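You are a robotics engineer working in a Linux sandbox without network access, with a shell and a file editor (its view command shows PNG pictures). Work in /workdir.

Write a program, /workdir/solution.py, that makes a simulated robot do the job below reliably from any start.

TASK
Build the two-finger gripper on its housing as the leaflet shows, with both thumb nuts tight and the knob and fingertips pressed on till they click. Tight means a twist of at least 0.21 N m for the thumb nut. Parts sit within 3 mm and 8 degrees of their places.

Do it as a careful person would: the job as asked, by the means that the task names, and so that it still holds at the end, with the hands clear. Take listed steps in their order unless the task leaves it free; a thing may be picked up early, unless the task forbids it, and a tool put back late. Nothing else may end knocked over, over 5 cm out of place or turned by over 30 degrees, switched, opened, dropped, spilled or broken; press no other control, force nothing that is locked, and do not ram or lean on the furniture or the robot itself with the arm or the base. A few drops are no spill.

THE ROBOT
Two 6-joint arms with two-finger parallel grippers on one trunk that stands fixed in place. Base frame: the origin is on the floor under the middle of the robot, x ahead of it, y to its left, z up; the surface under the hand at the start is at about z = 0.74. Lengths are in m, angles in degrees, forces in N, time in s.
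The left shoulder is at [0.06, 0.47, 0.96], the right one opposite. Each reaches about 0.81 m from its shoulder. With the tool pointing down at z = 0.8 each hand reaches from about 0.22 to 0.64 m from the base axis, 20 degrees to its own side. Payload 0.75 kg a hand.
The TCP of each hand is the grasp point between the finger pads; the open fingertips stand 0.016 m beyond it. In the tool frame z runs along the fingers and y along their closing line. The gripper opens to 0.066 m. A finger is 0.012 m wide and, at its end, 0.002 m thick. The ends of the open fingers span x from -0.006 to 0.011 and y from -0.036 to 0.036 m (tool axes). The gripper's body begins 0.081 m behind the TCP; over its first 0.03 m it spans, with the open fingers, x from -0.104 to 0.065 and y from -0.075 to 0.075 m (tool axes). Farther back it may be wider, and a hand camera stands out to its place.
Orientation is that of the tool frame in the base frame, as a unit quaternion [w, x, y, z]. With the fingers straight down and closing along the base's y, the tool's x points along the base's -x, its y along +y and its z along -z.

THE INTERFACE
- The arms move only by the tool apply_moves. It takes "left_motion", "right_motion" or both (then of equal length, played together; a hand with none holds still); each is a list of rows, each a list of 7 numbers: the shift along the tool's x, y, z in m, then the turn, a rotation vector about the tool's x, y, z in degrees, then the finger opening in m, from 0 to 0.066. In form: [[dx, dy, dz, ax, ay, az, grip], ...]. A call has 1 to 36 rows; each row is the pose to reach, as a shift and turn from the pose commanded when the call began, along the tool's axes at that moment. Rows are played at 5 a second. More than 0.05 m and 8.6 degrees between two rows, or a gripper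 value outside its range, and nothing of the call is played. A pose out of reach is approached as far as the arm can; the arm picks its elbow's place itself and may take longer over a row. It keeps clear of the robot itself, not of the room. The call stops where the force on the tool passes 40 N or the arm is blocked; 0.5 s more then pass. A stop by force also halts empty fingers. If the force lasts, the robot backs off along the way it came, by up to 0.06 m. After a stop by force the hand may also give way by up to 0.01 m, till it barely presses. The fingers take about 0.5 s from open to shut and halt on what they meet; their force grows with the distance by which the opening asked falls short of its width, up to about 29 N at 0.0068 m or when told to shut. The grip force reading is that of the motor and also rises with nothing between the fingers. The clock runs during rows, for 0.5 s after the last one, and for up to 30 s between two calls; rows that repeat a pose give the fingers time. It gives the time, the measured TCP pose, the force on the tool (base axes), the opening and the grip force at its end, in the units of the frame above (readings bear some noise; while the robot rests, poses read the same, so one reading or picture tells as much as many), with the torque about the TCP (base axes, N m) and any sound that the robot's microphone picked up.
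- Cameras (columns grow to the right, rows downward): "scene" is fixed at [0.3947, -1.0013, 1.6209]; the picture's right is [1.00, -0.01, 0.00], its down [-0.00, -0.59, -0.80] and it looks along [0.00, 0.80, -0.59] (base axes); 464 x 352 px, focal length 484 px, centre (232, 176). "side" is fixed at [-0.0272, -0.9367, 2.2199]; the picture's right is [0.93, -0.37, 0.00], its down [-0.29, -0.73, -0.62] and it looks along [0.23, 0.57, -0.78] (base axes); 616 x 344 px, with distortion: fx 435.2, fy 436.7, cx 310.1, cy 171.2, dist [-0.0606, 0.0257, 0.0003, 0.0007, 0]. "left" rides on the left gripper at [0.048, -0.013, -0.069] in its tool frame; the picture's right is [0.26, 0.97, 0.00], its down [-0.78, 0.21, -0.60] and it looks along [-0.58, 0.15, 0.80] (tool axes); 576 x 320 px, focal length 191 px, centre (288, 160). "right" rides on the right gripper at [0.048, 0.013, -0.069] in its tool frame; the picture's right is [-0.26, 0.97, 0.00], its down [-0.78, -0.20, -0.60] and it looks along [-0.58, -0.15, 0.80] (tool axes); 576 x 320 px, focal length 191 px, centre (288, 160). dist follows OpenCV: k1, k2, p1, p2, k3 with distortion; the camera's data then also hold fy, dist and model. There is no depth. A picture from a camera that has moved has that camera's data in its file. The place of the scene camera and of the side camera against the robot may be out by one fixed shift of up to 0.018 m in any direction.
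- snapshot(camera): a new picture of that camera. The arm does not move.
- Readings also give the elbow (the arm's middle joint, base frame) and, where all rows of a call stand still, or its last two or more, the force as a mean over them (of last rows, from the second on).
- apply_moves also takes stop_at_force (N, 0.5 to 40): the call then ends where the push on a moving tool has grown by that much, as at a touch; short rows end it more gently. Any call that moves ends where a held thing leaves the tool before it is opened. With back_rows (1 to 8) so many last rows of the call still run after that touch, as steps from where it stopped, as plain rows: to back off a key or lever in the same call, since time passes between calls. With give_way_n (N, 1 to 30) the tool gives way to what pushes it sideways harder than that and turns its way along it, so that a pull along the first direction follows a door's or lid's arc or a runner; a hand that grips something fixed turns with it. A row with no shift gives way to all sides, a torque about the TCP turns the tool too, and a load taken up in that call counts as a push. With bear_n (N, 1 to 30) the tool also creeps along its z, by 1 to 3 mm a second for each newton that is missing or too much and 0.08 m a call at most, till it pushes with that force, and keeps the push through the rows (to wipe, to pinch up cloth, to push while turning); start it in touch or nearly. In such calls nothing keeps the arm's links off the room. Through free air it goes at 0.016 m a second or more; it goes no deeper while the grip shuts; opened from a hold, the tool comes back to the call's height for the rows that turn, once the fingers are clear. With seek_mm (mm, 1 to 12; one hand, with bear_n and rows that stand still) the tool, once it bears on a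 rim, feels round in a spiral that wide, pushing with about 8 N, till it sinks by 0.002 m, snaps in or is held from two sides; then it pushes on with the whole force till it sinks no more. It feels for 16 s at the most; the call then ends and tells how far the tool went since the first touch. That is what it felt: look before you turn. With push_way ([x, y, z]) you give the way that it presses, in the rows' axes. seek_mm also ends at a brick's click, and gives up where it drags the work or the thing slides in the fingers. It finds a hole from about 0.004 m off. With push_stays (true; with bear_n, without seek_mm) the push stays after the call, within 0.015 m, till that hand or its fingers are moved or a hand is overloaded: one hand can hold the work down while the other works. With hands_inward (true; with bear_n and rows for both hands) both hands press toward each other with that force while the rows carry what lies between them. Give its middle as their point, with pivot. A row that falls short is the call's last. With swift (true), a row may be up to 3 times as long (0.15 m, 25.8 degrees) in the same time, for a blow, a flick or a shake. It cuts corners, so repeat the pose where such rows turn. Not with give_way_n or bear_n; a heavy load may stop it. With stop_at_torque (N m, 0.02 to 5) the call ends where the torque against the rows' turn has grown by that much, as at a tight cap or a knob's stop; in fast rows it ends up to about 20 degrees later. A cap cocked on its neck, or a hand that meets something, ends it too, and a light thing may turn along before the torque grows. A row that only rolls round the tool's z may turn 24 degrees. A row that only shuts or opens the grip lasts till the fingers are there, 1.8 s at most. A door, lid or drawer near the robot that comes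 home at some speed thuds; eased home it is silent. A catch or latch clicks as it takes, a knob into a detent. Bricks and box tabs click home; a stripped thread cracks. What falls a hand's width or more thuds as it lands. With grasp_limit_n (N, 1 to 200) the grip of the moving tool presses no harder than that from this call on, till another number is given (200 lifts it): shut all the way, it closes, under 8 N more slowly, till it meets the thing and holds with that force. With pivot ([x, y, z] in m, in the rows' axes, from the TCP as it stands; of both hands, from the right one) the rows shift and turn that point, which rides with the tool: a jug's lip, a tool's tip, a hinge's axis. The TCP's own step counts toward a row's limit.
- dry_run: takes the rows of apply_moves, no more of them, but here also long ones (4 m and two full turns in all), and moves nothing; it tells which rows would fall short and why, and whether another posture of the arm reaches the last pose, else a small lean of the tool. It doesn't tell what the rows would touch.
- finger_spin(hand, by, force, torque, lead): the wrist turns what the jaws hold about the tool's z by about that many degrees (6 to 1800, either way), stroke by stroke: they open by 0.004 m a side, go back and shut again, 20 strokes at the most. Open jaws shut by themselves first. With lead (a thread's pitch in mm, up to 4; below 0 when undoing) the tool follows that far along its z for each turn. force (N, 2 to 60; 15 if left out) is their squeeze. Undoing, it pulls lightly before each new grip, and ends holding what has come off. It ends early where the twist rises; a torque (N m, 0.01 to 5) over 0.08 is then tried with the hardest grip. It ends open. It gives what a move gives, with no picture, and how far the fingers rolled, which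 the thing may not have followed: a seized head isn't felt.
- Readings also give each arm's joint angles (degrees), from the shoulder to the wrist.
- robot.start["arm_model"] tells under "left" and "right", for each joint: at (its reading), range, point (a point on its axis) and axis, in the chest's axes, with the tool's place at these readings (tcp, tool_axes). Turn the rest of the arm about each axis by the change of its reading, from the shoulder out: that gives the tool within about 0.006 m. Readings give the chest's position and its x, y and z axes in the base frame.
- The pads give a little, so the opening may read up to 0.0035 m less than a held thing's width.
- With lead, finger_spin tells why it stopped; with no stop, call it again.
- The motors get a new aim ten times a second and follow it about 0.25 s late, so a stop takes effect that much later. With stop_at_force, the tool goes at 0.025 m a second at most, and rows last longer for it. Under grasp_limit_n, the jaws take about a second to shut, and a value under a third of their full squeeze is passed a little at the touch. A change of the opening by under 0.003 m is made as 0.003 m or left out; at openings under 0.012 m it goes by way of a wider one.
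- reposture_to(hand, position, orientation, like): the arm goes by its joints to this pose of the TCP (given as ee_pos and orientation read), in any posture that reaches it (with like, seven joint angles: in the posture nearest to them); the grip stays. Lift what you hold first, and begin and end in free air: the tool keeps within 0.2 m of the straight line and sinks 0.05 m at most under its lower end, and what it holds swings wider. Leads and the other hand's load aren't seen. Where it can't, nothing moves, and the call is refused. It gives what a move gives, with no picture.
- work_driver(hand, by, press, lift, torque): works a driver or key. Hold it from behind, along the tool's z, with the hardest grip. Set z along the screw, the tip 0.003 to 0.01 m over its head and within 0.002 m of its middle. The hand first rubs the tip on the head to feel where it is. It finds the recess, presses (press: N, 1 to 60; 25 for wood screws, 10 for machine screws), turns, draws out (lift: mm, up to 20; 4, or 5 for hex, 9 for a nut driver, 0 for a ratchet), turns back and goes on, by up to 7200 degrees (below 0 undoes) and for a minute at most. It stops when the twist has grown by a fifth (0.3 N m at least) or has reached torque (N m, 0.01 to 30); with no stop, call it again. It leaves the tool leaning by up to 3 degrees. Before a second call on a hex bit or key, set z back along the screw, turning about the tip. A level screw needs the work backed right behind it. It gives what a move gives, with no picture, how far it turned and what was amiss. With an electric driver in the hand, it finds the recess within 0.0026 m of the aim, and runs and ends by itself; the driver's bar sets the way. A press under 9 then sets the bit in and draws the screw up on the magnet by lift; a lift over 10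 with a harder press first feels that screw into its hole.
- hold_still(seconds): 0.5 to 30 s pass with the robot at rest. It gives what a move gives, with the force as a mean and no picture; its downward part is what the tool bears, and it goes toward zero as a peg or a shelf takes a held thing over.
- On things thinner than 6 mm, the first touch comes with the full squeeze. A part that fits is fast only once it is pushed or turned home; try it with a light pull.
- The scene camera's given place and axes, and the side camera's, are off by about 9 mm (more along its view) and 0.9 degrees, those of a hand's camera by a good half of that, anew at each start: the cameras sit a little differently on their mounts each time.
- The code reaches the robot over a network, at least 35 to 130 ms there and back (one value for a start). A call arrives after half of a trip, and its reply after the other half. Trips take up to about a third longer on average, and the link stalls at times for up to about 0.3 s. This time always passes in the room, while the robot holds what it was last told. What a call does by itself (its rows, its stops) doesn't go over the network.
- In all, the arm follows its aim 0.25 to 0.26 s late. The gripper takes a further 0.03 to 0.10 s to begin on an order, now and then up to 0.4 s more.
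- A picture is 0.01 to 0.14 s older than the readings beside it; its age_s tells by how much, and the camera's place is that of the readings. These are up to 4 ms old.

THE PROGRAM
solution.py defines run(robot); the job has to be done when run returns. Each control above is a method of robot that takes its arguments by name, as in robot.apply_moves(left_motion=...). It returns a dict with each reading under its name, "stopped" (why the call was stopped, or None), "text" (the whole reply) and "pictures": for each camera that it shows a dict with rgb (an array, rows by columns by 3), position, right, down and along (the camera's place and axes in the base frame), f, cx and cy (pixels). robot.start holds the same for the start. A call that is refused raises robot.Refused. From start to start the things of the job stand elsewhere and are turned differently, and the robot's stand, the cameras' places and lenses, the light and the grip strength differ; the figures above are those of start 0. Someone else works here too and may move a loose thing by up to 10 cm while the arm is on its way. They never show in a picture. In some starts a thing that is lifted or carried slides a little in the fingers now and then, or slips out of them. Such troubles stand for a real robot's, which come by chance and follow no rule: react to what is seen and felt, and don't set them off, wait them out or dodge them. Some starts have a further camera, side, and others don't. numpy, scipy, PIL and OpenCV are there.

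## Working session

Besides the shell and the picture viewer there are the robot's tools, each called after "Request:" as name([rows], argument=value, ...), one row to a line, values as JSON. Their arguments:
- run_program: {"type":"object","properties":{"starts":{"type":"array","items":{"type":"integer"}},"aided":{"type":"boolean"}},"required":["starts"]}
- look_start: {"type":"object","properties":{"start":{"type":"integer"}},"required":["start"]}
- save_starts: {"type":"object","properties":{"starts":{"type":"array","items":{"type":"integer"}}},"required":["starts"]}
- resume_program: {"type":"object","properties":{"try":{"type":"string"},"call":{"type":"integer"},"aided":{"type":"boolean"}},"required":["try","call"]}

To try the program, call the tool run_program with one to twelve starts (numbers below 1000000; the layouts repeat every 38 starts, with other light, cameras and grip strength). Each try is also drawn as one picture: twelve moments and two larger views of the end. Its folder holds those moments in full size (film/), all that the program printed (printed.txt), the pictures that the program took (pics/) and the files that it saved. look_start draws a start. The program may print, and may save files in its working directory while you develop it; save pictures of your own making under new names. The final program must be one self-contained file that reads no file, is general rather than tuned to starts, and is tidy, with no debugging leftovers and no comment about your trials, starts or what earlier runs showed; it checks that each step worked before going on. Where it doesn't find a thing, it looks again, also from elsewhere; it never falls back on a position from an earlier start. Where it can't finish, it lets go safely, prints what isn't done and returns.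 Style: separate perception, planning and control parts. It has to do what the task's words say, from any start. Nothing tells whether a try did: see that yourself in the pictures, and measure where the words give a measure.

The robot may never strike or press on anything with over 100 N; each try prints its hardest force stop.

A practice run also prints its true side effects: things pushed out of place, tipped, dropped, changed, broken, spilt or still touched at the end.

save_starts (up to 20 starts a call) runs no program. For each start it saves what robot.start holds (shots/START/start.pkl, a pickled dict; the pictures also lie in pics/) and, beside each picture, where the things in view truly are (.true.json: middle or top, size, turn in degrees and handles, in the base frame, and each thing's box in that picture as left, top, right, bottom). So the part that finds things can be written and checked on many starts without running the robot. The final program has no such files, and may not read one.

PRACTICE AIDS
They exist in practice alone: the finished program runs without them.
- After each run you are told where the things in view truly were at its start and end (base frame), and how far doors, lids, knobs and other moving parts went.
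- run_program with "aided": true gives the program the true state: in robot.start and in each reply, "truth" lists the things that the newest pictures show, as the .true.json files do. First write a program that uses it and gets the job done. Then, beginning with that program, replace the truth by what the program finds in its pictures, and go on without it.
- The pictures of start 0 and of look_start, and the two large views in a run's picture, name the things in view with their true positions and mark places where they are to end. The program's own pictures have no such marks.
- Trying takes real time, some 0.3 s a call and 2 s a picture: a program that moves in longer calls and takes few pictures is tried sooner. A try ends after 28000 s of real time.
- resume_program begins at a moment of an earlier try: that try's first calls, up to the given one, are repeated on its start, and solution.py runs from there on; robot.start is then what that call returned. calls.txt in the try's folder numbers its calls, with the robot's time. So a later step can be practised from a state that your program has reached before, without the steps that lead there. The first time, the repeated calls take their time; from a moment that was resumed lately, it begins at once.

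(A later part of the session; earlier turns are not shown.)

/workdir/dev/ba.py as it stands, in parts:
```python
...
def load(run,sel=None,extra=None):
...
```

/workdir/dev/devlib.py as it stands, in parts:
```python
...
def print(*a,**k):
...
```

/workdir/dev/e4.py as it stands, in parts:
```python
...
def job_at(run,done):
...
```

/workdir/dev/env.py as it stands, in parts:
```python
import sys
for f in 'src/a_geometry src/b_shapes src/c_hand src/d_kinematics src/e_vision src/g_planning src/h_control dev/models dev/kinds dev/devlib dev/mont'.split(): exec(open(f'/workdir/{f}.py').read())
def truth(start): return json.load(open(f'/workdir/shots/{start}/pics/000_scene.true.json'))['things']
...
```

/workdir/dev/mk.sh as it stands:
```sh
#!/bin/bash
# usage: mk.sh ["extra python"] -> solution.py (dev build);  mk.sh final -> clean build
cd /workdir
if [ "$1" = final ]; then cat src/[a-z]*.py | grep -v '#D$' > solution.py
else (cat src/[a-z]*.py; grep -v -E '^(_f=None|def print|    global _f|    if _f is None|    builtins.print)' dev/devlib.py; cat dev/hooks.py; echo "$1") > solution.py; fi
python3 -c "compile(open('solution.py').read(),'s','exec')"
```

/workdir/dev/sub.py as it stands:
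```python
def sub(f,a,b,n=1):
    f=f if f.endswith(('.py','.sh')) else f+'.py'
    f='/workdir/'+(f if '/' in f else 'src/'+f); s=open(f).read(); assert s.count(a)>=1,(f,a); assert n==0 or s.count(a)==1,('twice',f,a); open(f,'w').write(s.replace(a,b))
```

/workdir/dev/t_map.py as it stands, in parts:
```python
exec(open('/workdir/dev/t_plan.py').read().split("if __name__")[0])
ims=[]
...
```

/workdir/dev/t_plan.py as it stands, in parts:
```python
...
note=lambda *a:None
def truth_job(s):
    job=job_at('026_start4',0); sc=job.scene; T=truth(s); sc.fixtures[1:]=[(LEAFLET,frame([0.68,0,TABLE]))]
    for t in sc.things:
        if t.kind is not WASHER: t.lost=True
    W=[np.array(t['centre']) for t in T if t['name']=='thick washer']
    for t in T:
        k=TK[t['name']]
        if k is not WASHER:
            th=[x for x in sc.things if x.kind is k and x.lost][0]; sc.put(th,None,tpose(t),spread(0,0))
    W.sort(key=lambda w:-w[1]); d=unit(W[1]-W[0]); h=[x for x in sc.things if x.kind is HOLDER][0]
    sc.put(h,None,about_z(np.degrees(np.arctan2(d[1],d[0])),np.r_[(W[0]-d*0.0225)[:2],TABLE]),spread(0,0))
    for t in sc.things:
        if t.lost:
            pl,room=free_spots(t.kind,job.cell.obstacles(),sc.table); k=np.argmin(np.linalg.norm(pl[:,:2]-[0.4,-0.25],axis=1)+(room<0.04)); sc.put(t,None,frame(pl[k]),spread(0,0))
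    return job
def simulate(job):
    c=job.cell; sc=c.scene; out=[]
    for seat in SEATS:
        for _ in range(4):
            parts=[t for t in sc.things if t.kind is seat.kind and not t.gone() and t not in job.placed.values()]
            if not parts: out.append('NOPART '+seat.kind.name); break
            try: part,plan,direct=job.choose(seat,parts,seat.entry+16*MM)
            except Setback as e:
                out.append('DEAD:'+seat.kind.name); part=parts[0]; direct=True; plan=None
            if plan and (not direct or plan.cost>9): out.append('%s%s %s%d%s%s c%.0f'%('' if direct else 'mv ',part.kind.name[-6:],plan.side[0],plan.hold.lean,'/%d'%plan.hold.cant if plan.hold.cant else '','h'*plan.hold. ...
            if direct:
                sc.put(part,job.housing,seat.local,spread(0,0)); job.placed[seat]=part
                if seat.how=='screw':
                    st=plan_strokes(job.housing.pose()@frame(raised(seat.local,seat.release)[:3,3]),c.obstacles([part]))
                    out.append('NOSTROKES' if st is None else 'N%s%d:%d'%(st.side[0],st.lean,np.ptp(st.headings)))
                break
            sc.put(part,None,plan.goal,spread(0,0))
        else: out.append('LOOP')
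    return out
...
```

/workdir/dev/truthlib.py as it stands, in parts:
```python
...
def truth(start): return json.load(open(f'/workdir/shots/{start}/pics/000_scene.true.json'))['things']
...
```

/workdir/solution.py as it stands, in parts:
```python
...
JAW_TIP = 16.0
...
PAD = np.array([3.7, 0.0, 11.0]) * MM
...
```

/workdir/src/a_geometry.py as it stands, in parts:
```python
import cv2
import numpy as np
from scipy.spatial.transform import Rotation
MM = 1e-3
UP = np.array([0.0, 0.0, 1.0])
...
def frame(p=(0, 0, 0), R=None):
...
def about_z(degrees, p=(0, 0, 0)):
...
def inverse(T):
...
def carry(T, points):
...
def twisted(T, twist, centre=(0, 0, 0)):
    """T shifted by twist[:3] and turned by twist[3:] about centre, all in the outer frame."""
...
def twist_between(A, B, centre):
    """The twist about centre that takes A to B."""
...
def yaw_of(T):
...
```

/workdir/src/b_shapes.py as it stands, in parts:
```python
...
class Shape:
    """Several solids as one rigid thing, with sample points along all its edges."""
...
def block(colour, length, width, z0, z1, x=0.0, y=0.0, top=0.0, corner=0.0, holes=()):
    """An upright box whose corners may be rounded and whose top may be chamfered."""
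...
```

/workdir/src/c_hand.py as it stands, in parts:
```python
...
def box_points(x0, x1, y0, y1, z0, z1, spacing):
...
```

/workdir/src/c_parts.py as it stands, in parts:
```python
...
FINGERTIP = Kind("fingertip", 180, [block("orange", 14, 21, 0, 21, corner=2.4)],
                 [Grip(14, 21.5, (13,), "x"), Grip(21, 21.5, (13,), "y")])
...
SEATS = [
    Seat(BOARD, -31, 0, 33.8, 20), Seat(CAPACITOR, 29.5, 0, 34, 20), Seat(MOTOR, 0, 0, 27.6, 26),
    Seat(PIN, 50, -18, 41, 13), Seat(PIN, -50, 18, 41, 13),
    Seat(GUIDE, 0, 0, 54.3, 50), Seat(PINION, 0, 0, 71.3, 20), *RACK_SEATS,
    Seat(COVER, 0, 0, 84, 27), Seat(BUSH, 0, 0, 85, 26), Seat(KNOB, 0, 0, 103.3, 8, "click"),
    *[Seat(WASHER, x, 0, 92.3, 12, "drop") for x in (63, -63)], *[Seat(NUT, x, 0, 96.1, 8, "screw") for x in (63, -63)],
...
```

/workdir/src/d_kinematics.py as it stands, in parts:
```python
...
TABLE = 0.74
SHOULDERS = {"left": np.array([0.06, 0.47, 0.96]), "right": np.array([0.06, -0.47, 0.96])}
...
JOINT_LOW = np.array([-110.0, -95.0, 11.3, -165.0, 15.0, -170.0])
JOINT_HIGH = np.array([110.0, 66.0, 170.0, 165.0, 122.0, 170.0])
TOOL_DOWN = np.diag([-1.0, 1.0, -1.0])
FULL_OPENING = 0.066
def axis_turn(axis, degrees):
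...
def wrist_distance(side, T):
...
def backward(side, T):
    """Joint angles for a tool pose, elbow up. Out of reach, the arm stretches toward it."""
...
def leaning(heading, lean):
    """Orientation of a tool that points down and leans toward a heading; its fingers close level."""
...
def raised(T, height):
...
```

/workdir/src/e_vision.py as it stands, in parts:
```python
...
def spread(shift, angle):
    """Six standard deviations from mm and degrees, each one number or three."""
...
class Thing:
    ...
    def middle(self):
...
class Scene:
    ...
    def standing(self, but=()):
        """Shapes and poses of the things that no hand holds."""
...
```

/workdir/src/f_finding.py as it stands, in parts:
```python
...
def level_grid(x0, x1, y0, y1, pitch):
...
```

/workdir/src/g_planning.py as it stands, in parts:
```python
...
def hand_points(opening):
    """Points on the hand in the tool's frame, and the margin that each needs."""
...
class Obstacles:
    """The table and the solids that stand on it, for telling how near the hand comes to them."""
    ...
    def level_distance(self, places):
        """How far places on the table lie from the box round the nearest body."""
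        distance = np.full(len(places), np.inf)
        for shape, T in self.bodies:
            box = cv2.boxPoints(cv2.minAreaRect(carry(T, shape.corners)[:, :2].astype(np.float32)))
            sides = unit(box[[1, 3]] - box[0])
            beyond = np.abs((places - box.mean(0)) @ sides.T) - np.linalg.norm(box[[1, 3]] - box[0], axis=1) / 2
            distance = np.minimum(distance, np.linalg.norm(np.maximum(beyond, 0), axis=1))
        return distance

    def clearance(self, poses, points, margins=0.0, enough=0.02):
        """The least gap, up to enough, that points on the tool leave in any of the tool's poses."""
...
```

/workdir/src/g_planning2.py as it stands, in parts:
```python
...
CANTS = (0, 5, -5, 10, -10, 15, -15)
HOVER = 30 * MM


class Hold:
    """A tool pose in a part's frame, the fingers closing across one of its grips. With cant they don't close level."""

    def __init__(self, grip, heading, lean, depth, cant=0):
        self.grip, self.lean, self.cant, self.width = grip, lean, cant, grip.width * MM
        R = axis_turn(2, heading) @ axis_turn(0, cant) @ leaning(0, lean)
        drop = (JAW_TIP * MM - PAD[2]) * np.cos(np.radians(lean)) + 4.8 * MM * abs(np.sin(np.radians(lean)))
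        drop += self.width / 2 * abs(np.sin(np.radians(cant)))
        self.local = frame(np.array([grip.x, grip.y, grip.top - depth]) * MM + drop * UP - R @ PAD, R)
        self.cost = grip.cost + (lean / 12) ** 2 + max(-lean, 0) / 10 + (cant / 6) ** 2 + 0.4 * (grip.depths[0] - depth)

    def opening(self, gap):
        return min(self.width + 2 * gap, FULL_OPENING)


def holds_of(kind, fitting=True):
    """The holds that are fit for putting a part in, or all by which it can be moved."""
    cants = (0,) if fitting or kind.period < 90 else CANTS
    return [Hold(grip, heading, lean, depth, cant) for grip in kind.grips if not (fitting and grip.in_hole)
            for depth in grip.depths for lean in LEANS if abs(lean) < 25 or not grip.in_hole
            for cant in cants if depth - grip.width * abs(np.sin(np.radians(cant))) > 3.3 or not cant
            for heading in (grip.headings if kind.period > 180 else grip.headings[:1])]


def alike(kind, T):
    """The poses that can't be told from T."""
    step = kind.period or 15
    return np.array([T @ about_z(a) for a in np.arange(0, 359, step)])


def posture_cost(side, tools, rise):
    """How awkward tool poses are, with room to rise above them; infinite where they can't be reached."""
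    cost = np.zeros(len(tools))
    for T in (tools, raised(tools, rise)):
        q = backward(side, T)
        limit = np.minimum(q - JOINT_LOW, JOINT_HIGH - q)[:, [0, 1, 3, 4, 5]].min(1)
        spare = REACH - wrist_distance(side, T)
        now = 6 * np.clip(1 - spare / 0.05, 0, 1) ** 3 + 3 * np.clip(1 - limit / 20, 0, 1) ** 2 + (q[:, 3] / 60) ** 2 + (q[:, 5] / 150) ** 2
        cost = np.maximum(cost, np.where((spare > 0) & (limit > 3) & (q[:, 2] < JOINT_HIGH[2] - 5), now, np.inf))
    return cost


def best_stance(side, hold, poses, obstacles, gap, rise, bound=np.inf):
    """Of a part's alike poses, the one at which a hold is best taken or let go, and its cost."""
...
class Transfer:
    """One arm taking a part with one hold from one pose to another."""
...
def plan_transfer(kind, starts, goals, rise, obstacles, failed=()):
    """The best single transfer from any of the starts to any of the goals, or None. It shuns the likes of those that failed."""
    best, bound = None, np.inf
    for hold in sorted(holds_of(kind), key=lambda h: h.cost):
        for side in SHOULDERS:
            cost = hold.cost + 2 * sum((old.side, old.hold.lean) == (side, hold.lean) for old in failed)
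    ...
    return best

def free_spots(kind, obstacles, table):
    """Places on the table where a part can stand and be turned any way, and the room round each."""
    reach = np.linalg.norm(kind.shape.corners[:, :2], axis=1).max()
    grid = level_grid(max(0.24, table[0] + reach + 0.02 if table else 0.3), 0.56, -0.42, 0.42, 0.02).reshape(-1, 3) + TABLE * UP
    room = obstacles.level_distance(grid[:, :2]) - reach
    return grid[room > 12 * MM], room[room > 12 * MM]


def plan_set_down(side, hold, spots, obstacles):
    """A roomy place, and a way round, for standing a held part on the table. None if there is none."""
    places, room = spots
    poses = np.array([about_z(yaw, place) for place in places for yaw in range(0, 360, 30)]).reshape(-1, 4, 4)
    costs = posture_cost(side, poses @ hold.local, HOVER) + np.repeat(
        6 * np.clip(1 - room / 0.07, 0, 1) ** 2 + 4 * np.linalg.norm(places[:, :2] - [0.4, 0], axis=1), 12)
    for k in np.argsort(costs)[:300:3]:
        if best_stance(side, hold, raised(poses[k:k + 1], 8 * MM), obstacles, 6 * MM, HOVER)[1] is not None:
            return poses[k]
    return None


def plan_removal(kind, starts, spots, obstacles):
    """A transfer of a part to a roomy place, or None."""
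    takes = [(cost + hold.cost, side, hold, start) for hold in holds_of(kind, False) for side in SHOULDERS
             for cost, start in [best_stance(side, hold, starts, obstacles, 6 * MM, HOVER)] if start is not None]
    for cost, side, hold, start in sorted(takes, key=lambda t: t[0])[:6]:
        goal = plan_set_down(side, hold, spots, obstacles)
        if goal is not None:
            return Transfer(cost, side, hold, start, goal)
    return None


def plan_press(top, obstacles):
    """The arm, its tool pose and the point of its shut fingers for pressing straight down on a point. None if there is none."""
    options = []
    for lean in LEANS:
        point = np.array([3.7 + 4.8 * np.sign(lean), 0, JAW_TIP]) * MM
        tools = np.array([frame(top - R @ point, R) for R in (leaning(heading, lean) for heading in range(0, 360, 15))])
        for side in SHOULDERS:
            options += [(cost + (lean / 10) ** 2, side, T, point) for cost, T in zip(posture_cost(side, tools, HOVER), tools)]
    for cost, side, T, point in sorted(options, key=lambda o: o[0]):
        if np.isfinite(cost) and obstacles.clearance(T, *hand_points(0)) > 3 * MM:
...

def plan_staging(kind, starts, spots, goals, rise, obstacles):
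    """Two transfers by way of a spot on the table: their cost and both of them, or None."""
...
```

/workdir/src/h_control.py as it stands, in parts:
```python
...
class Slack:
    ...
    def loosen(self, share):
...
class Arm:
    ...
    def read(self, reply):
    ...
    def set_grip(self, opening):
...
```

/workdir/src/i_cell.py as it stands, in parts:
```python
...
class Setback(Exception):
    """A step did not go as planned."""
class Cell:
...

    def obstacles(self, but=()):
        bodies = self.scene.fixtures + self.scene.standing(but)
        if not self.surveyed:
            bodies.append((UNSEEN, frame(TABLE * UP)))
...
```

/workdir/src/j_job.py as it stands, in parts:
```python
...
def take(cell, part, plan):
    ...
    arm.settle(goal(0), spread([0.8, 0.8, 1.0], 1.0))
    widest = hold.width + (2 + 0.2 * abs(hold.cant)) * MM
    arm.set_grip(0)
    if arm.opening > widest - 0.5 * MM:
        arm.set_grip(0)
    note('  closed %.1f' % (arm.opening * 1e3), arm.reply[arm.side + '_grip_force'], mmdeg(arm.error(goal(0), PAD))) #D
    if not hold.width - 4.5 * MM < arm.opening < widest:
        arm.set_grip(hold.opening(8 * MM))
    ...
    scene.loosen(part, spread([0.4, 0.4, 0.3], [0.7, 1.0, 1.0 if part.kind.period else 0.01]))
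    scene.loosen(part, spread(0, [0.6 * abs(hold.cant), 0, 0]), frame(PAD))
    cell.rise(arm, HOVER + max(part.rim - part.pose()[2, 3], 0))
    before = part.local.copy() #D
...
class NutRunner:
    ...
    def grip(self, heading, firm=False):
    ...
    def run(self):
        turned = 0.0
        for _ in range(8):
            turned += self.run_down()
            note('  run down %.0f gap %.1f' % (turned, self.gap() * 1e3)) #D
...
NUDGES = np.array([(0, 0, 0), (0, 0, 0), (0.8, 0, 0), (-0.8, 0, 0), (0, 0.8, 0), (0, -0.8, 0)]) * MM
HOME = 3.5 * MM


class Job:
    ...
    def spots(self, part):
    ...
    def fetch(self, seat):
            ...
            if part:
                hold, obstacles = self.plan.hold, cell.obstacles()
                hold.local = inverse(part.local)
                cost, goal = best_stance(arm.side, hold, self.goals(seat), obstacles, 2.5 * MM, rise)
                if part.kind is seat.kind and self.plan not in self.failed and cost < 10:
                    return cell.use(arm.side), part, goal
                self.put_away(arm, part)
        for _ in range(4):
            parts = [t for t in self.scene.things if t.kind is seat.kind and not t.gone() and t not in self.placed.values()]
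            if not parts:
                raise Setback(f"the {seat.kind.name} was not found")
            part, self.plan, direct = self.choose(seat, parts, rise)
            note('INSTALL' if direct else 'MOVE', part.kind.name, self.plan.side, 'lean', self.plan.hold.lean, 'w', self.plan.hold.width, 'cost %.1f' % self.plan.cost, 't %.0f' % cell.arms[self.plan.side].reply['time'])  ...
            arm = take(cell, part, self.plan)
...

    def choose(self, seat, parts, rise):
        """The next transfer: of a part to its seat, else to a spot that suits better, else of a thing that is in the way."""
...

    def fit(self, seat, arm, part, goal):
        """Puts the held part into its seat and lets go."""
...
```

View /workdir/v/m.png

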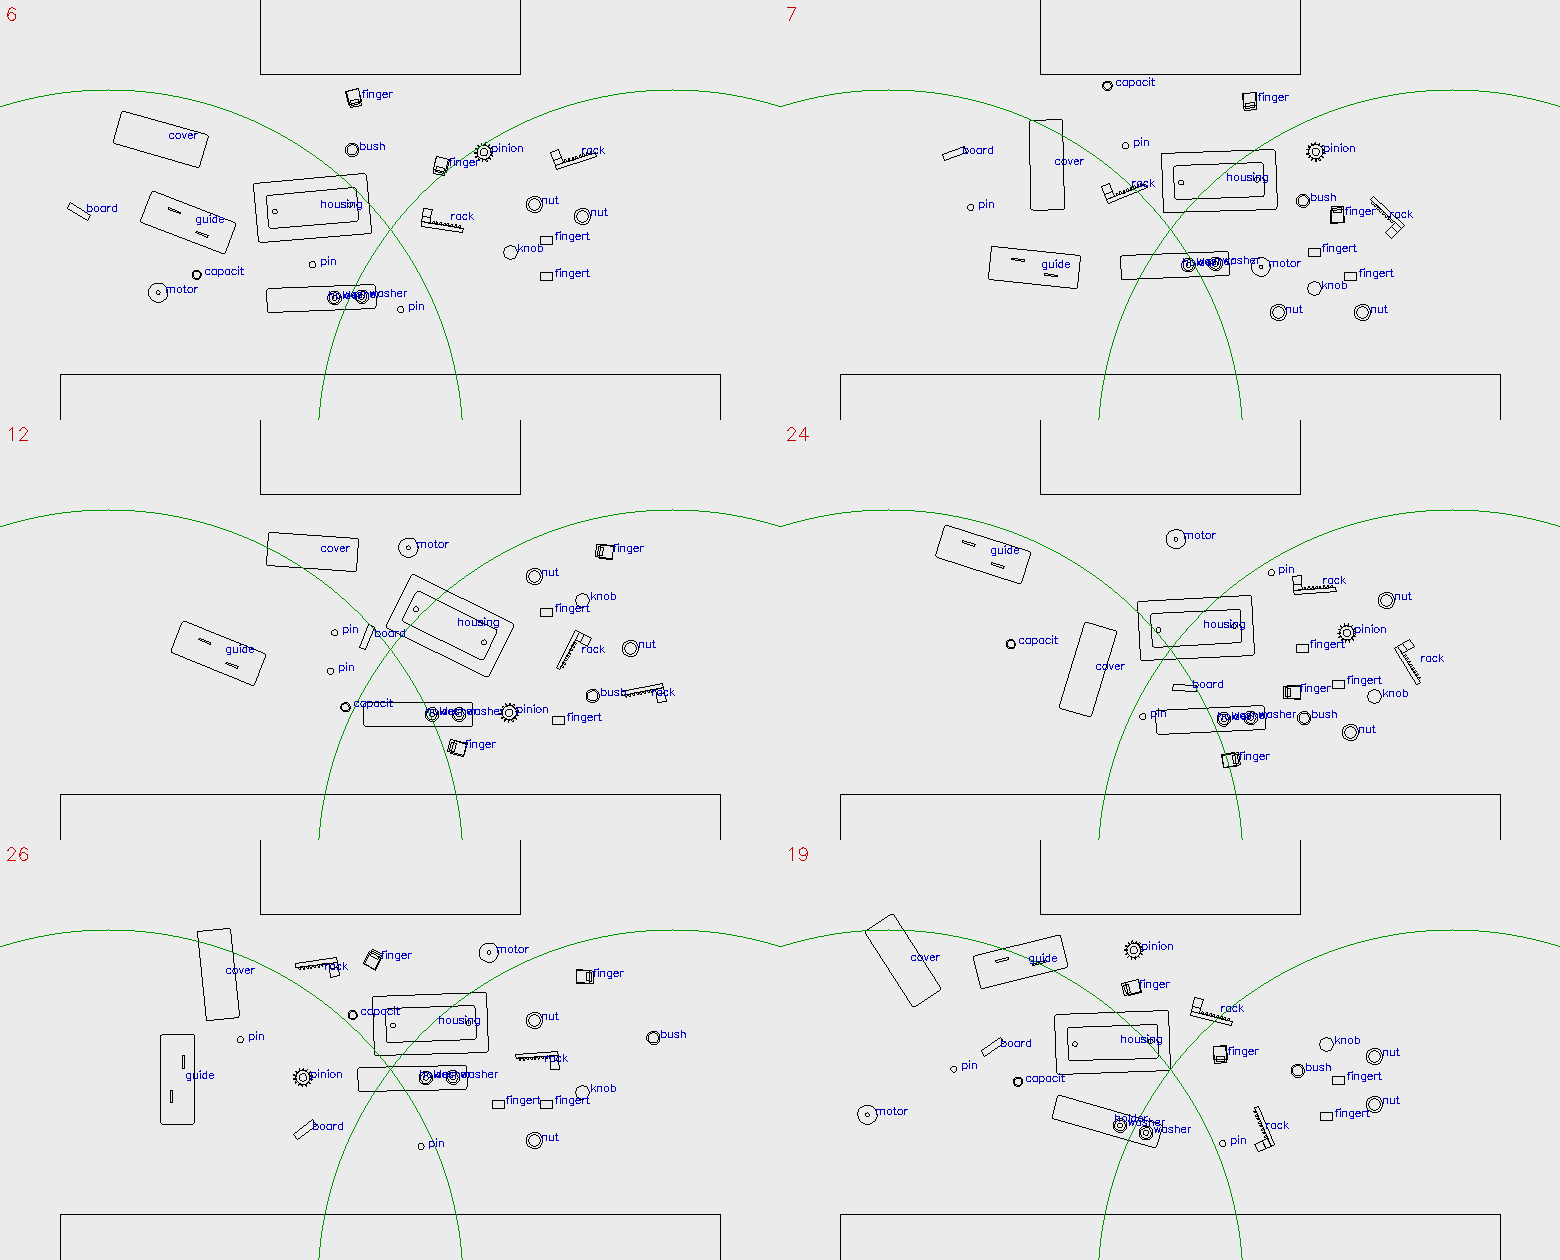

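```bash
cd /workdir && python3 - <<'EOF'
exec(open('dev/sub.py').read())
s=open('src/g_planning2.py').read()
a=s.index('def free_spots'); b=s.index('def plan_press'); c=s.index('def plan_staging')
new='''def free_spots(kind, obstacles, table):
    """Poses for standing a part on the table, by place and yaw, and how crowded each is; infinite where there is no room."""
    pitch, low, high = 4 * MM, kind.shape.low / MM, kind.shape.high / MM
    grid = level_grid(0.1, 0.7, -0.56, 0.56, pitch)[..., :2]
    room = np.minimum(obstacles.level_distance(grid), 4 * (grid[..., 0] - (table[0] if table else 0.25) - 0.012))
    poses = np.tile([about_z(yaw) for yaw in YAWS], (17 * 43, 1, 1, 1))
    poses[..., :3, 3] = level_grid(0.24, 0.56, -0.42, 0.42, 0.02).reshape(-1, 1, 3) + TABLE * UP
    foot = box_points(low[0], high[0], low[1], high[1], 0, 0, 12)[:, :2] * MM
    cells = np.round((foot @ poses[..., :2, :2].swapaxes(-1, -2) + poses[..., None, :2, 3] - grid[0, 0]) / pitch).astype(int)
    room = room[cells[..., 0], cells[..., 1]].min(-1)
    usable = (room > 12 * MM).any(1)
    return poses[usable], np.where(room > 12 * MM, 5 * np.clip(1 - room / 0.06, 0, 1) ** 2, np.inf)[usable]


def spot_costs(side, hold, spots):
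    poses, crowding = spots
    return posture_cost(side, (poses @ hold.local).reshape(-1, 4, 4), HOVER).reshape(crowding.shape) + crowding


def plan_set_down(side, hold, spots, obstacles):
    """A roomy place, and a way round, for standing a held part on the table. None if there is none."""
    poses = spots[0].reshape(-1, 4, 4)
    costs = spot_costs(side, hold, spots).ravel() + 4 * np.linalg.norm(poses[:, :2, 3] - [0.4, 0], axis=1)
    for k in np.argsort(costs)[:1500:7]:
        if np.isfinite(costs[k]) and best_stance(side, hold, raised(poses[k:k + 1], 4 * MM), obstacles, 6 * MM, HOVER)[1] is not None:
            return poses[k]
    return None


def best_holds(holds, poses, obstacles, gap, rise):
    """For each arm, the few holds that suit a part best at any of these poses, as transfers that go nowhere."""
    found = []
    for side in SHOULDERS:
        options, bound = [], np.inf
        for hold in sorted(holds, key=lambda h: h.cost):
            if hold.cost < bound:
                cost, pose = best_stance(side, hold, poses, obstacles, gap, rise, bound - hold.cost)
                if pose is not None:
                    options.append(Transfer(cost + hold.cost, side, hold, pose, pose))
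                    bound = min(bound, cost + hold.cost + 4)
        found += sorted(options, key=lambda o: o.cost + o.hold.cost)[:4]
    return sorted(found, key=lambda o: o.cost)


def ways_to_take(kind, pose, obstacles):
    return best_holds(holds_of(kind, False), alike(kind, pose), obstacles, 6 * MM, HOVER)


def plan_removal(kind, pose, spots, obstacles):
    """A transfer of a part to a roomy place, or None."""
    for take in ways_to_take(kind, pose, obstacles):
        take.goal = plan_set_down(take.side, take.hold, spots, obstacles)
        if take.goal is not None:
            return take
    return None


def plan_staging(kind, pose, spots, goals, rise, obstacles):
    """Two transfers by way of a spot on the table, or None."""
    takes, puts = ways_to_take(kind, pose, obstacles), best_holds(holds_of(kind), goals, obstacles, 2.5 * MM, rise)
    turns = round(kind.period / 15) if kind.period > 90 else 1
    tables = {leg: spot_costs(leg.side, leg.hold, spots).reshape(len(spots[0]), -1, turns).min(1) + leg.cost + leg.hold.cost
              for leg in takes + puts}
    options = []
    for take in takes:
        for put in puts:
            total = tables[take] + tables[put]
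            options += [(total[k].min(), take, put, spots[0][k, total[k].argmin()]) for k in np.argsort(total.min(1))[:40:3]]
    for _, take, put, spot in sorted([o for o in options if np.isfinite(o[0])], key=lambda o: o[0])[:150]:
        down, up = (best_stance(leg.side, leg.hold, alike(kind, spot), obstacles, 6 * MM, HOVER) for leg in (take, put))
        if down[1] is not None and up[1] is not None:
            return (Transfer(take.cost + down[0], take.side, take.hold, take.start, down[1]),
                    Transfer(put.cost + up[0], put.side, put.hold, up[1], put.goal))
    return None


def hinders(body, kind, legs):
    """Whether a body stands in the way of these transfers."""
    obstacles = Obstacles([body])
    return any(obstacles.clearance([raised(pose @ leg.hold.local, h) for h in (0, 0.012, 0.03)],
                                   *hand_points(leg.hold.opening(6 * MM))) < 2 * MM
               for leg in legs for pose in (leg.start, leg.goal)
               ) or obstacles.level_distance(carry(legs[0].goal, kind.shape.points)[:, :2]).min() < 13 * MM


'''
s=s[:a]+new+s[b:c].rstrip()+'\n'
s=s.replace('HOVER = 30 * MM\n','YAWS = range(0, 360, 15)\nHOVER = 30 * MM\n')
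open('src/g_planning2.py','w').write(s)
sub('g_planning','''        distance = np.full(len(places), np.inf)''','''        distance = np.full(places.shape[:-1], np.inf)''')
sub('g_planning','''np.linalg.norm(np.maximum(beyond, 0), axis=1))''','''np.linalg.norm(np.maximum(beyond, 0), axis=-1))''')
s=open('src/j_job.py').read()
a=s.index('    def choose(self'); b=s.index('    def fit(self, seat')
s=s[:a]+'''    def loose(self):
        return [t for t in self.scene.things if t.parent is None and t.kind.grips and not t.lost]

    def choose(self, seat, parts, rise):
        """The next transfer: of a part to its seat, else to a spot that suits better, else of a thing that is in the way."""
        cell, kind, goals = self.cell, seat.kind, self.goals(seat)
        options = []
        for part in parts:
            plan = plan_transfer(kind, alike(kind, part.pose()), goals, rise, cell.obstacles([part]), self.failed)
            options += [(plan.cost, part, plan, True)] if plan else []
        for part in parts if not options or min(o[0] for o in options) > 11 else ():
            legs = plan_staging(kind, part.pose(), self.spots(part), goals, rise, cell.obstacles([part]))
            if legs:
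                options.append((max(leg.cost + leg.hold.cost for leg in legs) + 4, part, legs[0], False))
        if options:
            return min(options, key=lambda o: o[0])[1:]
        for part in parts:
            fixed = cell.obstacles(self.loose() + [part])
            legs = plan_staging(kind, part.pose(), free_spots(kind, fixed, self.scene.table), goals, rise, fixed)
            for other in self.loose() if legs else ():
                if other is not part and hinders((other.shape, other.pose()), kind, legs):
                    kept = cell.obstacles(more=[(ELBOW_ROOM, legs[0].start), (ELBOW_ROOM, legs[0].goal)])
                    plan = plan_removal(other.kind, other.pose(), free_spots(other.kind, kept, self.scene.table), cell.obstacles([other]))
                    if plan:
                        return other, plan, False
        raise Setback(f"the {kind.name} can't be reached")

    def shut_in(self, seat):
        """A part that will be hard to get at once a seat is filled, and a transfer that takes it away. None if there is none."""
        cell, filled = self.cell, (seat.kind.shape, self.housing.pose() @ seat.local)
        wanted = [later.kind for later in SEATS[SEATS.index(seat) + 1:]]
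        for part in self.loose():
            if part.kind in wanted and np.linalg.norm(part.middle() - self.housing.middle()) < 0.26:
                then = min([t.cost for t in ways_to_take(part.kind, part.pose(), cell.obstacles([part], [filled]))] + [np.inf])
                plan = then > 8 and plan_removal(part.kind, part.pose(), self.spots(part), cell.obstacles([part]))
                if plan and plan.cost < then - 3:
                    return part, plan
        return None

'''+s[b:]
open('src/j_job.py','w').write(s)
sub('j_job','''        for _ in range(4):
            parts = [t for t in self.scene.things''','''        for _ in range(8):
            parts = [t for t in self.scene.things''')
sub('j_job','''            part, self.plan, direct = self.choose(seat, parts, rise)
''','''            early = self.shut_in(seat)
            part, self.plan, direct = (*early, False) if early else self.choose(seat, parts, rise)
''')
sub('j_job','''self.plan.hold.lean, 'w',''','''self.plan.hold.lean, 'cant', self.plan.hold.cant, 'w',''')
sub('j_job','''HOME = 3.5 * MM
''','''HOME = 3.5 * MM
ELBOW_ROOM = Shape(block("white", 180, 180, 0, 10), spacing=200)
''')
sub('i_cell','''    def obstacles(self, but=()):
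        bodies = self.scene.fixtures + self.scene.standing(but)
''','''    def obstacles(self, but=(), more=()):
        bodies = self.scene.fixtures + self.scene.standing(but) + list(more)
''')
sub('dev/t_plan.py','''for _ in range(4):''','''for _ in range(8):''')
sub('dev/t_plan.py','''            try: part,plan,direct=job.choose(seat,parts,seat.entry+16*MM)
''','''            try:
                early=job.shut_in(seat)
                if early: out.append('E')
                part,plan,direct=(*early,False) if early else job.choose(seat,parts,seat.entry+16*MM)
''')
sub('dev/t_plan.py','''if plan and (not direct or plan.cost>9):''','''if plan and (not direct and (early or plan.cost>5 or part.kind is not seat.kind) or plan.cost>12):''')
sub('dev/t_plan.py','''out.append('NOSTROKES' if st is None else 'N%s%d:%d'%(st.side[0],st.lean,np.ptp(st.headings)))''','''out+=['NOSTROKES'] if st is None else ['N%s%d:%d'%(st.side[0],st.lean,np.ptp(st.headings))] if st.lean else []''')
EOF
(timeout 550 python3 dev/t_plan.py 026_start{0..5} {6..14} > /tmp/p1.txt 2>&1 & timeout 550 python3 dev/t_plan.py {15..27} > /tmp/p2.txt 2>&1; wait); cat /tmp/p1.txt /tmp/p2.txt
```

```text
026_start0 15s 
026_start1 16s mv rack r22/10 c10; mv cover l8/5h c12; Nl15:88
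026_start2 15s mv el pin r36 c12; E; mv mb nut l43 c18; mv cover l0h c9; Nl22:88
026_start3 24s mv rack r15/-5 c5; Nr15:88; DEAD:fingertip
026_start4 10s 
026_start5 8s Nr15:88
Traceback (most recent call last):
  File "/workdir/dev/t_plan.py", line 42, in <module>
    t0=time.time(); o=simulate(truth_job(int(r)) if r.isdigit() else job_at(r,0)); print(r,'%.0fs'%(time.time()-t0),'; '.join(o))
                               ~~~~~~~~~^^^^^^^^
  File "/workdir/dev/t_plan.py", line 16, in truth_job
    pl,room=free_spots(t.kind,job.cell.obstacles(),sc.table); k=np.argmin(np.linalg.norm(pl[:,:2]-[0.4,-0.25],axis=1)+(room<0.04)); sc.put(t,None,frame(pl[k]),spread(0,0))
                                                                                         ~~~~~~~~^~~~~~~~~~~~
ValueError: operands could not be broadcast together with shapes (454,2,4,4) (2,) 
Traceback (most recent call last):
  File "/workdir/dev/t_plan.py", line 42, in <module>
    t0=time.time(); o=simulate(truth_job(int(r)) if r.isdigit() else job_at(r,0)); print(r,'%.0fs'%(time.time()-t0),'; '.join(o))
                               ~~~~~~~~~^^^^^^^^
  File "/workdir/dev/t_plan.py", line 16, in truth_job
    pl,room=free_spots(t.kind,job.cell.obstacles(),sc.table); k=np.argmin(np.linalg.norm(pl[:,:2]-[0.4,-0.25],axis=1)+(room<0.04)); sc.put(t,None,frame(pl[k]),spread(0,0))
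                                                                                         ~~~~~~~~^~~~~~~~~~~~
ValueError: operands could not be broadcast together with shapes (463,2,4,4) (2,) 
```

```bash
cd /workdir && python3 - <<'EOF'
exec(open('dev/sub.py').read())
sub('dev/t_plan.py','''            pl,room=free_spots(t.kind,job.cell.obstacles(),sc.table); k=np.argmin(np.linalg.norm(pl[:,:2]-[0.4,-0.25],axis=1)+(room<0.04)); sc.put(t,None,frame(pl[k]),spread(0,0))''',
'''            ob=job.cell.obstacles()
            for k in rng.permutation(len(POOL)):
                if ob.level_distance(POOL[k:k+1])[0]>0.045: break
            sc.put(t,None,about_z(rng.uniform(0,360),np.r_[POOL[k],TABLE]),spread(0,0))''')
sub('dev/t_plan.py','''def truth_job(s):
''','''POOL=np.array([t['centre'][:2] for s in range(28) for t in truth(s) if t['name'] in ('gripper finger','guide bush','pinion','toothed rack')])
def truth_job(s):
    rng=np.random.default_rng(s); s%=100
''')
EOF
cat > /tmp/d.py <<'EOF'
exec(open('/workdir/dev/t_plan.py').read().split("if __name__")[0])
job=job_at('026_start3',0); c=job.cell
for p in job.loose():
    if p.kind is FINGERTIP:
        print(p.pose()[:3,3],yaw_of(p.pose()),c.scene.fixtures[1][1][:3,3])
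        for but in ([p],job.loose()):
            print([(t.side,t.hold.lean,t.hold.cant,round(t.cost,1)) for t in ways_to_take(p.kind,p.pose(),c.obstacles(but))])
        print(plan_removal(p.kind,p.pose(),job.spots(p),c.obstacles(job.loose())))
EOF
python3 /tmp/d.py
```

```text
[0.38 0.01 0.74] 113.31541957180143 [0.68 0.01 0.74]
[('left', 8, 0, np.float64(0.6)), ('left', 0, 0, np.float64(0.8)), ('left', 0, 0, np.float64(1.0)), ('right', 8, 0, np.float64(1.1)), ('left', 8, 0, np.float64(1.3)), ('right', 8, 5, np.float64(1.5)), ('right', 8, 0, np.float64(1.6)), ('right', 0, -5, np.float64(1.8))]
[('left', 8, 0, np.float64(0.6)), ('left', 0, 0, np.float64(0.8)), ('left', 0, 0, np.float64(1.0)), ('right', 8, 0, np.float64(1.1)), ('left', 8, 0, np.float64(1.3)), ('right', 8, 5, np.float64(1.5)), ('right', 8, 0, np.float64(1.6)), ('right', 0, -5, np.float64(1.8))]
<__main__.Transfer object at 0x7f97e87120b0>
[0.58 0.05 0.74] 80.79114095187265 [0.68 0.01 0.74]
[]
[]
None
```

```bash
cd /workdir && cat > /tmp/d.py <<'EOF'
exec(open('/workdir/dev/t_plan.py').read().split("if __name__")[0])
job=job_at('026_start3',0); c=job.cell
p=[p for p in job.loose() if p.kind is FINGERTIP][1]
H=Obstacles([(job.housing.shape,job.housing.pose())]); L=Obstacles(c.scene.fixtures); T=Obstacles([])
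out=[]
for side in SHOULDERS:
  for h in holds_of(p.kind,False):
    for pose in alike(p.kind,p.pose()):
        tool=pose@h.local; pc=posture_cost(side,tool[None],HOVER)[0]
        if np.isfinite(pc):
            pts=hand_points(h.opening(6*MM)); tt=[raised(tool,x) for x in (0,.012,.03)]
            out.append((min(o.clearance(tt,*pts) for o in (H,L,T))*1e3,side,h.width,h.lean,h.cant,'hd %.0f'%yaw_of(tool@np.diag([-1,1,-1,1])),'%.1f'%pc,*['%.1f'%(o.clearance(tt,*pts)*1e3) for o in (H,L,T)]))
for o in sorted(out,reverse=True)[:12]: print(o)
EOF
python3 /tmp/d.py
```

```text
(np.float64(-3.8900000925793314), 'left', 0.014, 22, -15, 'hd -6', '2.7', '-3.9', '6.6', '6.6')
(np.float64(-4.353926838180138), 'left', 0.014, -22, 10, 'hd 173', '4.1', '-4.4', '7.2', '7.2')
(np.float64(-5.586693553104143), 'left', 0.014, -22, 15, 'hd 174', '3.0', '-5.6', '6.6', '6.6')
(np.float64(-10.688955598256438), 'left', 0.014, 29, -15, 'hd -5', '1.2', '-10.7', '6.6', '6.6')
(np.float64(-10.95045686946982), 'left', 0.014, 29, -10, 'hd -7', '1.7', '-11.0', '7.2', '7.2')
(np.float64(-11.172679995013473), 'left', 0.014, 29, -5, 'hd -8', '2.7', '-11.2', '7.8', '7.8')
(np.float64(-12.330242973454537), 'left', 0.014, -29, 15, 'hd 175', '1.9', '-12.3', '6.7', '6.7')
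(np.float64(-13.174401579169485), 'left', 0.014, -29, 5, 'hd 172', '2.9', '-13.2', '7.8', '7.8')
(np.float64(-13.979140999032296), 'left', 0.014, -29, 10, 'hd 173', '2.2', '-14.0', '7.2', '7.2')
(np.float64(-16.175332463208175), 'left', 0.014, 36, -15, 'hd -4', '1.4', '-16.2', '6.6', '6.6')
(np.float64(-16.954778988869872), 'left', 0.014, 36, -10, 'hd -6', '1.3', '-17.0', '7.2', '7.2')
(np.float64(-18.487330553502982), 'left', 0.014, 36, -5, 'hd -8', '1.7', '-18.5', '7.8', '7.8')
```

```bash
cd /workdir && sed -i 's/for o in sorted(out,reverse=True)\[:12\]/for o in sorted([o for o in out if o[2]>0.02],reverse=True)[:8]/' /tmp/d.py && python3 /tmp/d.py; cat >> /tmp/d.py <<'EOF'
print('skew')
out=[]
for side in SHOULDERS:
  for h in holds_of(p.kind,False):
   for sk in (-30,-20,-10,10,20,30):
    for pose in alike(p.kind,p.pose()):
        tool=pose@about_z(sk)@h.local; pc=posture_cost(side,tool[None],HOVER)[0]
        if np.isfinite(pc):
            pts=hand_points(h.opening(8*MM)); tt=[raised(tool,x) for x in (0,.012,.03)]
            cl=min(o.clearance(tt,*pts) for o in (H,L))*1e3
            if cl>0.7: out.append((round(pc+h.cost+(sk/10)**2,1),side,h.width,h.lean,h.cant,sk,'hd %.0f'%yaw_of(tool@np.diag([-1,1,-1,1])),'%.1f'%pc,'%.1f'%cl))
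for o in sorted(out)[:8]: print(o)
EOF
python3 /tmp/d.py | sed -n '/skew/,$p'
```

```text
skew
(np.float64(16.0), 'left', 0.021, 36, 10, 10, 'hd -92', '3.2', '6.8')
(np.float64(16.5), 'left', 0.021, 36, 5, 20, 'hd -81', '2.8', '3.7')
(np.float64(18.5), 'left', 0.021, 36, 15, 10, 'hd -94', '2.2', '1.4')
(np.float64(19.6), 'left', 0.021, -36, -10, 10, 'hd 88', '3.2', '6.5')
(np.float64(19.9), 'left', 0.021, 43, 10, 10, 'hd -93', '3.3', '6.3')
(np.float64(20.1), 'left', 0.021, -36, -5, 20, 'hd 99', '2.8', '3.6')
(np.float64(20.2), 'left', 0.021, 43, 5, 20, 'hd -81', '2.6', '3.7')
(np.float64(22.1), 'left', 0.021, -36, -15, 10, 'hd 86', '2.3', '2.5')
```

```bash
cd /workdir && cat > /tmp/d.py <<'EOF'
exec(open('/workdir/dev/t_plan.py').read().split("if __name__")[0])
job=job_at('026_start3',0); c=job.cell
p=[p for p in job.loose() if p.kind is FINGERTIP][1]; print(p.pose()[:3,3]*1e3)
for lean in (29,36,43):
  for cant in (-15,0,15):
    h=Hold(p.kind.grips[1],0,lean,13,cant); tool=p.pose()@about_z(180)@h.local
    print(lean,cant,tool[:3,2],wrist_distance('left',tool),backward('left',tool),posture_cost('left',tool[None],HOVER))
EOF
python3 /tmp/d.py
```

```text
[577.56  49.94 740.  ]
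29 -15 [-0.3  -0.44 -0.84] 0.6685569194498018 [-29.61  80.61  11.31 -32.23  90.85  66.01] [inf]
29 0 [-0.08 -0.48 -0.87] 0.6235510597007218 [-31.15  80.41  11.31 -27.37  78.03  71.39] [inf]
29 15 [ 0.15 -0.51 -0.84] 0.5793098295433337 [-32.93  64.02  45.41 -28.02  48.66  84.83] [inf]
36 -15 [-0.3  -0.55 -0.78] 0.6584994595885275 [-27.92  81.75  11.31 -38.62  88.17  68.1 ] [inf]
36 0 [-0.09 -0.58 -0.81] 0.6162392075758543 [-29.26  81.67  11.31 -34.7   75.92  75.28] [inf]
36 15 [ 0.11 -0.61 -0.78] 0.5747155171467827 [-30.79  63.91  48.26 -39.55  47.51  95.43] [inf]
43 -15 [-0.3  -0.64 -0.71] 0.6493882049461179 [-26.35  83.16  11.31 -45.19  85.69  70.57] [inf]
43 0 [-0.11 -0.67 -0.73] 0.6106837205607936 [-27.48  83.19  11.31 -42.28  74.3   79.53] [inf]
43 15 [ 0.08 -0.7  -0.71] 0.5726836897314802 [-28.75  64.88  49.45 -50.58  48.59 105.47] [inf]
```

```bash
cd /workdir && python3 - <<'EOF'
exec(open('dev/sub.py').read())
s=open('src/g_planning2.py').read()
a=s.index('class Hold:'); b=s.index('def alike')
s=s[:a]+'''class Hold:
    """A tool pose in a part's frame, the fingers closing across one of its grips.

    With cant they don't close level, and with skew not square to the faces. Such holds reach farther but are less exact.
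    """

    def __init__(self, grip, heading, lean, depth, cant=0, skew=0):
        self.lean, self.cant, self.skew, self.width = lean, cant, skew, grip.width * MM
        R = axis_turn(2, heading + skew) @ axis_turn(0, cant) @ leaning(0, lean)
        along, side, askew = np.radians(np.abs([lean, cant, skew]))
        drop = (JAW_TIP * MM - PAD[2]) * np.cos(along) + 4.8 * MM * np.sin(along) + self.width / 2 * np.sin(side)
        self.local = frame(np.array([grip.x, grip.y, grip.top - depth]) * MM + drop * UP - R @ PAD, R)
        self.span = self.width / np.cos(askew) + (14 * np.tan(askew) + 0.7 * depth * np.tan(side)) * MM
        self.exact = not (cant or skew or grip.in_hole)
        self.cost = (grip.cost + (lean / 12) ** 2 + max(-lean, 0) / 10 + (cant / 6) ** 2 + (skew / 8) ** 2
                     + 0.4 * (grip.depths[0] - depth) + (not self.exact))
        self.possible = (self.span < 0.0605 and (not cant or depth - grip.width * np.sin(side) > 3.3)
                         and not (grip.in_hole and (skew or abs(lean) > 25)))

    def opening(self, gap):
        return min(self.span + 2 * gap, FULL_OPENING)


@functools.cache
def holds_of(kind, exact):
    """The exact holds of a kind of part, or all of them, the best first."""
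    cants, skews = ((0,), (0,)) if exact or kind.period < 90 else (CANTS, SKEWS)
    holds = [Hold(grip, heading, lean, depth, cant, skew) for grip in kind.grips for depth in grip.depths
             for heading in (grip.headings if kind.period > 180 else grip.headings[:1])
             for lean in LEANS for cant in cants for skew in skews]
    return sorted([hold for hold in holds if hold.possible and (hold.exact or not exact)], key=lambda hold: hold.cost)


'''+s[b:]
s=s.replace('YAWS = range','SKEWS = (0, 10, -10, 20, -20)\nYAWS = range')
s=s.replace("sorted(holds_of(kind), key=lambda h: h.cost)","holds_of(kind, True)").replace("best_holds(holds_of(kind), goals","best_holds(holds_of(kind, True), goals")
a=s.index('def best_holds'); b=s.index('def ways_to_take')
s=s[:a]+'''def best_holds(holds, poses, obstacles, gap, rise):
    """For each arm, the few holds that suit a part best at any of these poses, as transfers that go nowhere."""
    found, tools = [], (poses @ np.array([hold.local for hold in holds])[:, None]).reshape(-1, 4, 4)
    for side in SHOULDERS:
        least = posture_cost(side, tools, rise).reshape(len(holds), -1).min(1) + [hold.cost for hold in holds]
        options, bound = [], np.inf
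        for k in np.argsort(least):
            if least[k] >= bound or len(options) == 8:
                break
            cost, pose = best_stance(side, holds[k], poses, obstacles, gap, rise, bound - holds[k].cost)
            if pose is not None:
                options.append(Transfer(cost + holds[k].cost, side, holds[k], pose, pose))
                bound = min(bound, options[-1].cost + 4)
        found += sorted(options, key=lambda o: o.cost + o.hold.cost)[:4]
    return sorted(found, key=lambda o: o.cost)


'''+s[b:]
open('src/g_planning2.py','w').write(s)
sub('g_planning2','''        now = 6 * np.clip(1 - spare / 0.05, 0, 1) ** 3 + 3 * np.clip(1 - limit / 20, 0, 1) ** 2 + (q[:, 3] / 60) ** 2 + (q[:, 5] / 150) ** 2
        cost = np.maximum(cost, np.where((spare > 0) & (limit > 3) & (q[:, 2] < JOINT_HIGH[2] - 5), now, np.inf))''',
'''        now = (6 * np.clip(1 - spare / 0.05, 0, 1) ** 3 + 3 * np.clip(1 - limit / 20, 0, 1) ** 2 + 4 * np.maximum(3.5 - limit, 0)
               + (q[:, 3] / 60) ** 2 + (q[:, 5] / 150) ** 2)
        cost = np.maximum(cost, np.where((spare > 0) & (limit > 0.5) & (q[:, 2] < JOINT_HIGH[2] - 5), now, np.inf))''')
sub('a_geometry','import cv2\n','import copy\nimport functools\n\nimport cv2\n')
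sub('j_job','''    widest = hold.width + (2 + 0.2 * abs(hold.cant)) * MM
    arm.set_grip(0)
    if arm.opening > widest - 0.5 * MM:''','''    arm.set_grip(0)
    if arm.opening > hold.span + 1.5 * MM:''')
sub('j_job','''< arm.opening < widest:''','''< arm.opening < hold.span + 2 * MM:''')
sub('j_job','''    scene.loosen(part, spread(0, [0.6 * abs(hold.cant), 0, 0]), frame(PAD))
''','''    if not hold.exact:
        twist = twist_between(part.local, inverse(hold.squared), PAD)
        part.local = twisted(part.local, 0.6 * twist * [0, 0, 0, 1, 1, 1], PAD)
        scene.loosen(part, 0.4 * np.abs(twist) * [0, 0, 0, 1, 1, 1] + spread(0.5, 0.5), frame(PAD))
''')
sub('g_planning2','''        self.span = self''','''        self.squared = frame(self.local[:3, 3], leaning(heading, lean))
        self.span = self''')
sub('j_job','''                hold, obstacles = self.plan.hold, cell.obstacles()
                hold.local = inverse(part.local)
                cost, goal = best_stance(arm.side, hold, self.goals(seat), obstacles, 2.5 * MM, rise)
                if part.kind is seat.kind and self.plan not in self.failed and cost < 10:''','''                hold = self.plan.hold = copy.copy(self.plan.hold)
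                hold.local = inverse(part.local)
                cost, goal = best_stance(arm.side, hold, self.goals(seat), cell.obstacles(), 2.5 * MM, rise)
                if part.kind is seat.kind and hold.exact and self.plan not in self.failed and cost < 10:''')
sub('j_job',''''cant', self.plan.hold.cant,''',''''cant', self.plan.hold.cant, self.plan.hold.skew,''')
sub('dev/t_plan.py',"""'/%d'%plan.hold.cant if plan.hold.cant else '','h'*plan.hold.grip.in_hole""","""'/%d/%d'%(plan.hold.cant,plan.hold.skew) if not plan.hold.exact else '',''""")
EOF
python3 - <<'EOF'
import pickle
d=pickle.load(open('/workdir/shots/0/start.pkl','rb'))
print([j['range'] for j in d['arm_model']['right']['joints']] if 'joints' in d['arm_model']['right'] else d['arm_model']['right'])
EOF
(timeout 570 python3 dev/t_plan.py 026_start{0..5} {6..14} > /tmp/p1.txt 2>&1 & timeout 570 python3 dev/t_plan.py {15..27} > /tmp/p2.txt 2>&1; wait); cat /tmp/p1.txt /tmp/p2.txt
```

```text
{'at': [61.71, 24.61, 0.0, 57.83, -0.06, 98.34, 61.7], 'range': [[-175.0, 175.0], [-104.0, 70.0], [0.0, 0.0], [2.0, 178.0], [-175.0, 175.0], [-105.0, 126.0], [-175.0, 175.0]], 'point': [[0.06, -0.47, -0.048], [0.06, -0.47, 0.0], [0.06, -0.47, 0.0], [0.1449, -0.3123, 0.248], [0.2388, -0.1377, 0.2743], [0.2858, -0.0505, 0.2875], [0.2853, -0.0518, 0.1827]], 'axis': [[0.0, 0.0, 1.0], [-0.8805, 0.474, 0.0], [0.0, 0.0, 0.0], [-0.8805, 0.474, 0.0], [0.4699, 0.8729, 0.1317], [-0.8805, 0.4741, -0.001], [-0.0055, -0.0123, -0.9999]], 'slides': [False, False, False, False, False, False, False], 'tcp': [0.2848, -0.0529, 0.0877], 'tool_axes': [[-1.0, 0.0009, 0.0047], [0.0008, 0.9999, -0.0123], [-0.0047, -0.0123, -0.9999]]}
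026_start0 7s 
026_start1 4s mv rack r22/10/0 c11; mv cover l8/5/0 c13; Nl15:88
026_start2 6s el pin r29 c16; E; mv mb nut l43 c18; mv cover l0/0/0 c10; Nl22:88
026_start3 12s E; mv gertip l36/10/10 c19; mv rack r15/-5/0 c6; Nr15:88
026_start4 4s 
026_start5 3s Nr15:88
6 8s E; mv e bush l29 c9; mv mb nut r29 c11; mv finger r8 c5; mv finger l36/10/10 c22
7 11s mv acitor l36 c19; mv cover l0 c7; Nr36:88; mv finger r22/5/0 c12; gertip l43 c21
8 5s el pin r36 c13; Nl29:88; mv gertip r15/5/10 c9
9 4s Nr22:88
10 5s mv rack r36/10/0 c17; mb nut r36 c12; Nl36:88; mv finger r15 c5
11 6s  board l-29 c12; mv cover l0 c6; cover r29 c14; Nr29:88; Nl29:88; finger r43 c15
12 3s mv motor r36 c19; mv cover l8/5/0 c13; Nr22:88
13 5s 
14 3s mv cover l0/-5/0 c13; knob l43 c16; Nl22:88
15 7s E; mv e bush l15 c6
16 3s el pin l29 c12; Nl36:88
17 3s mv gertip r29/10/0 c13
18 6s mv finger l22 c11
19 14s pinion l36 c15; mv rack r22 c6; Nl22:88; mv finger l29/-10/0 c14
20 7s mv gertip r29/10/10 c21
21 4s mb nut r43 c15; Nl43:88
22 6s cover l22 c13; mv mb nut r36 c12
23 4s mv finger r15 c7
24 5s mv motor r43 c16; cover l29 c13; Nl22:88
25 7s 
26 6s  board l36 c16; mv rack l22/-5/0 c8; mv cover l0 c5; Nr36:88; mv finger l36/-5/-10 c18
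27 7s cover l29 c15; Nr15:88; gertip l36 c18
```

```bash
cd /workdir && python3 - <<'EOF'
exec(open('dev/sub.py').read())
sub('d_kinematics','[110.0, 66.0,','[110.0, 67.0,')
EOF
dev/mk.sh && python3 dev/lint.py | head; pgrep -af "mem.log" | head -2
```

```text
unused local i in genexpr
unused local outline in tooth
unused local z in tooth
unused local k in genexpr
unused local arm in enter
unused local height in plan_route
unused local pull in plan_route
unused local cants in holds_of
unused local skews in holds_of
unused local turns in plan_staging
```

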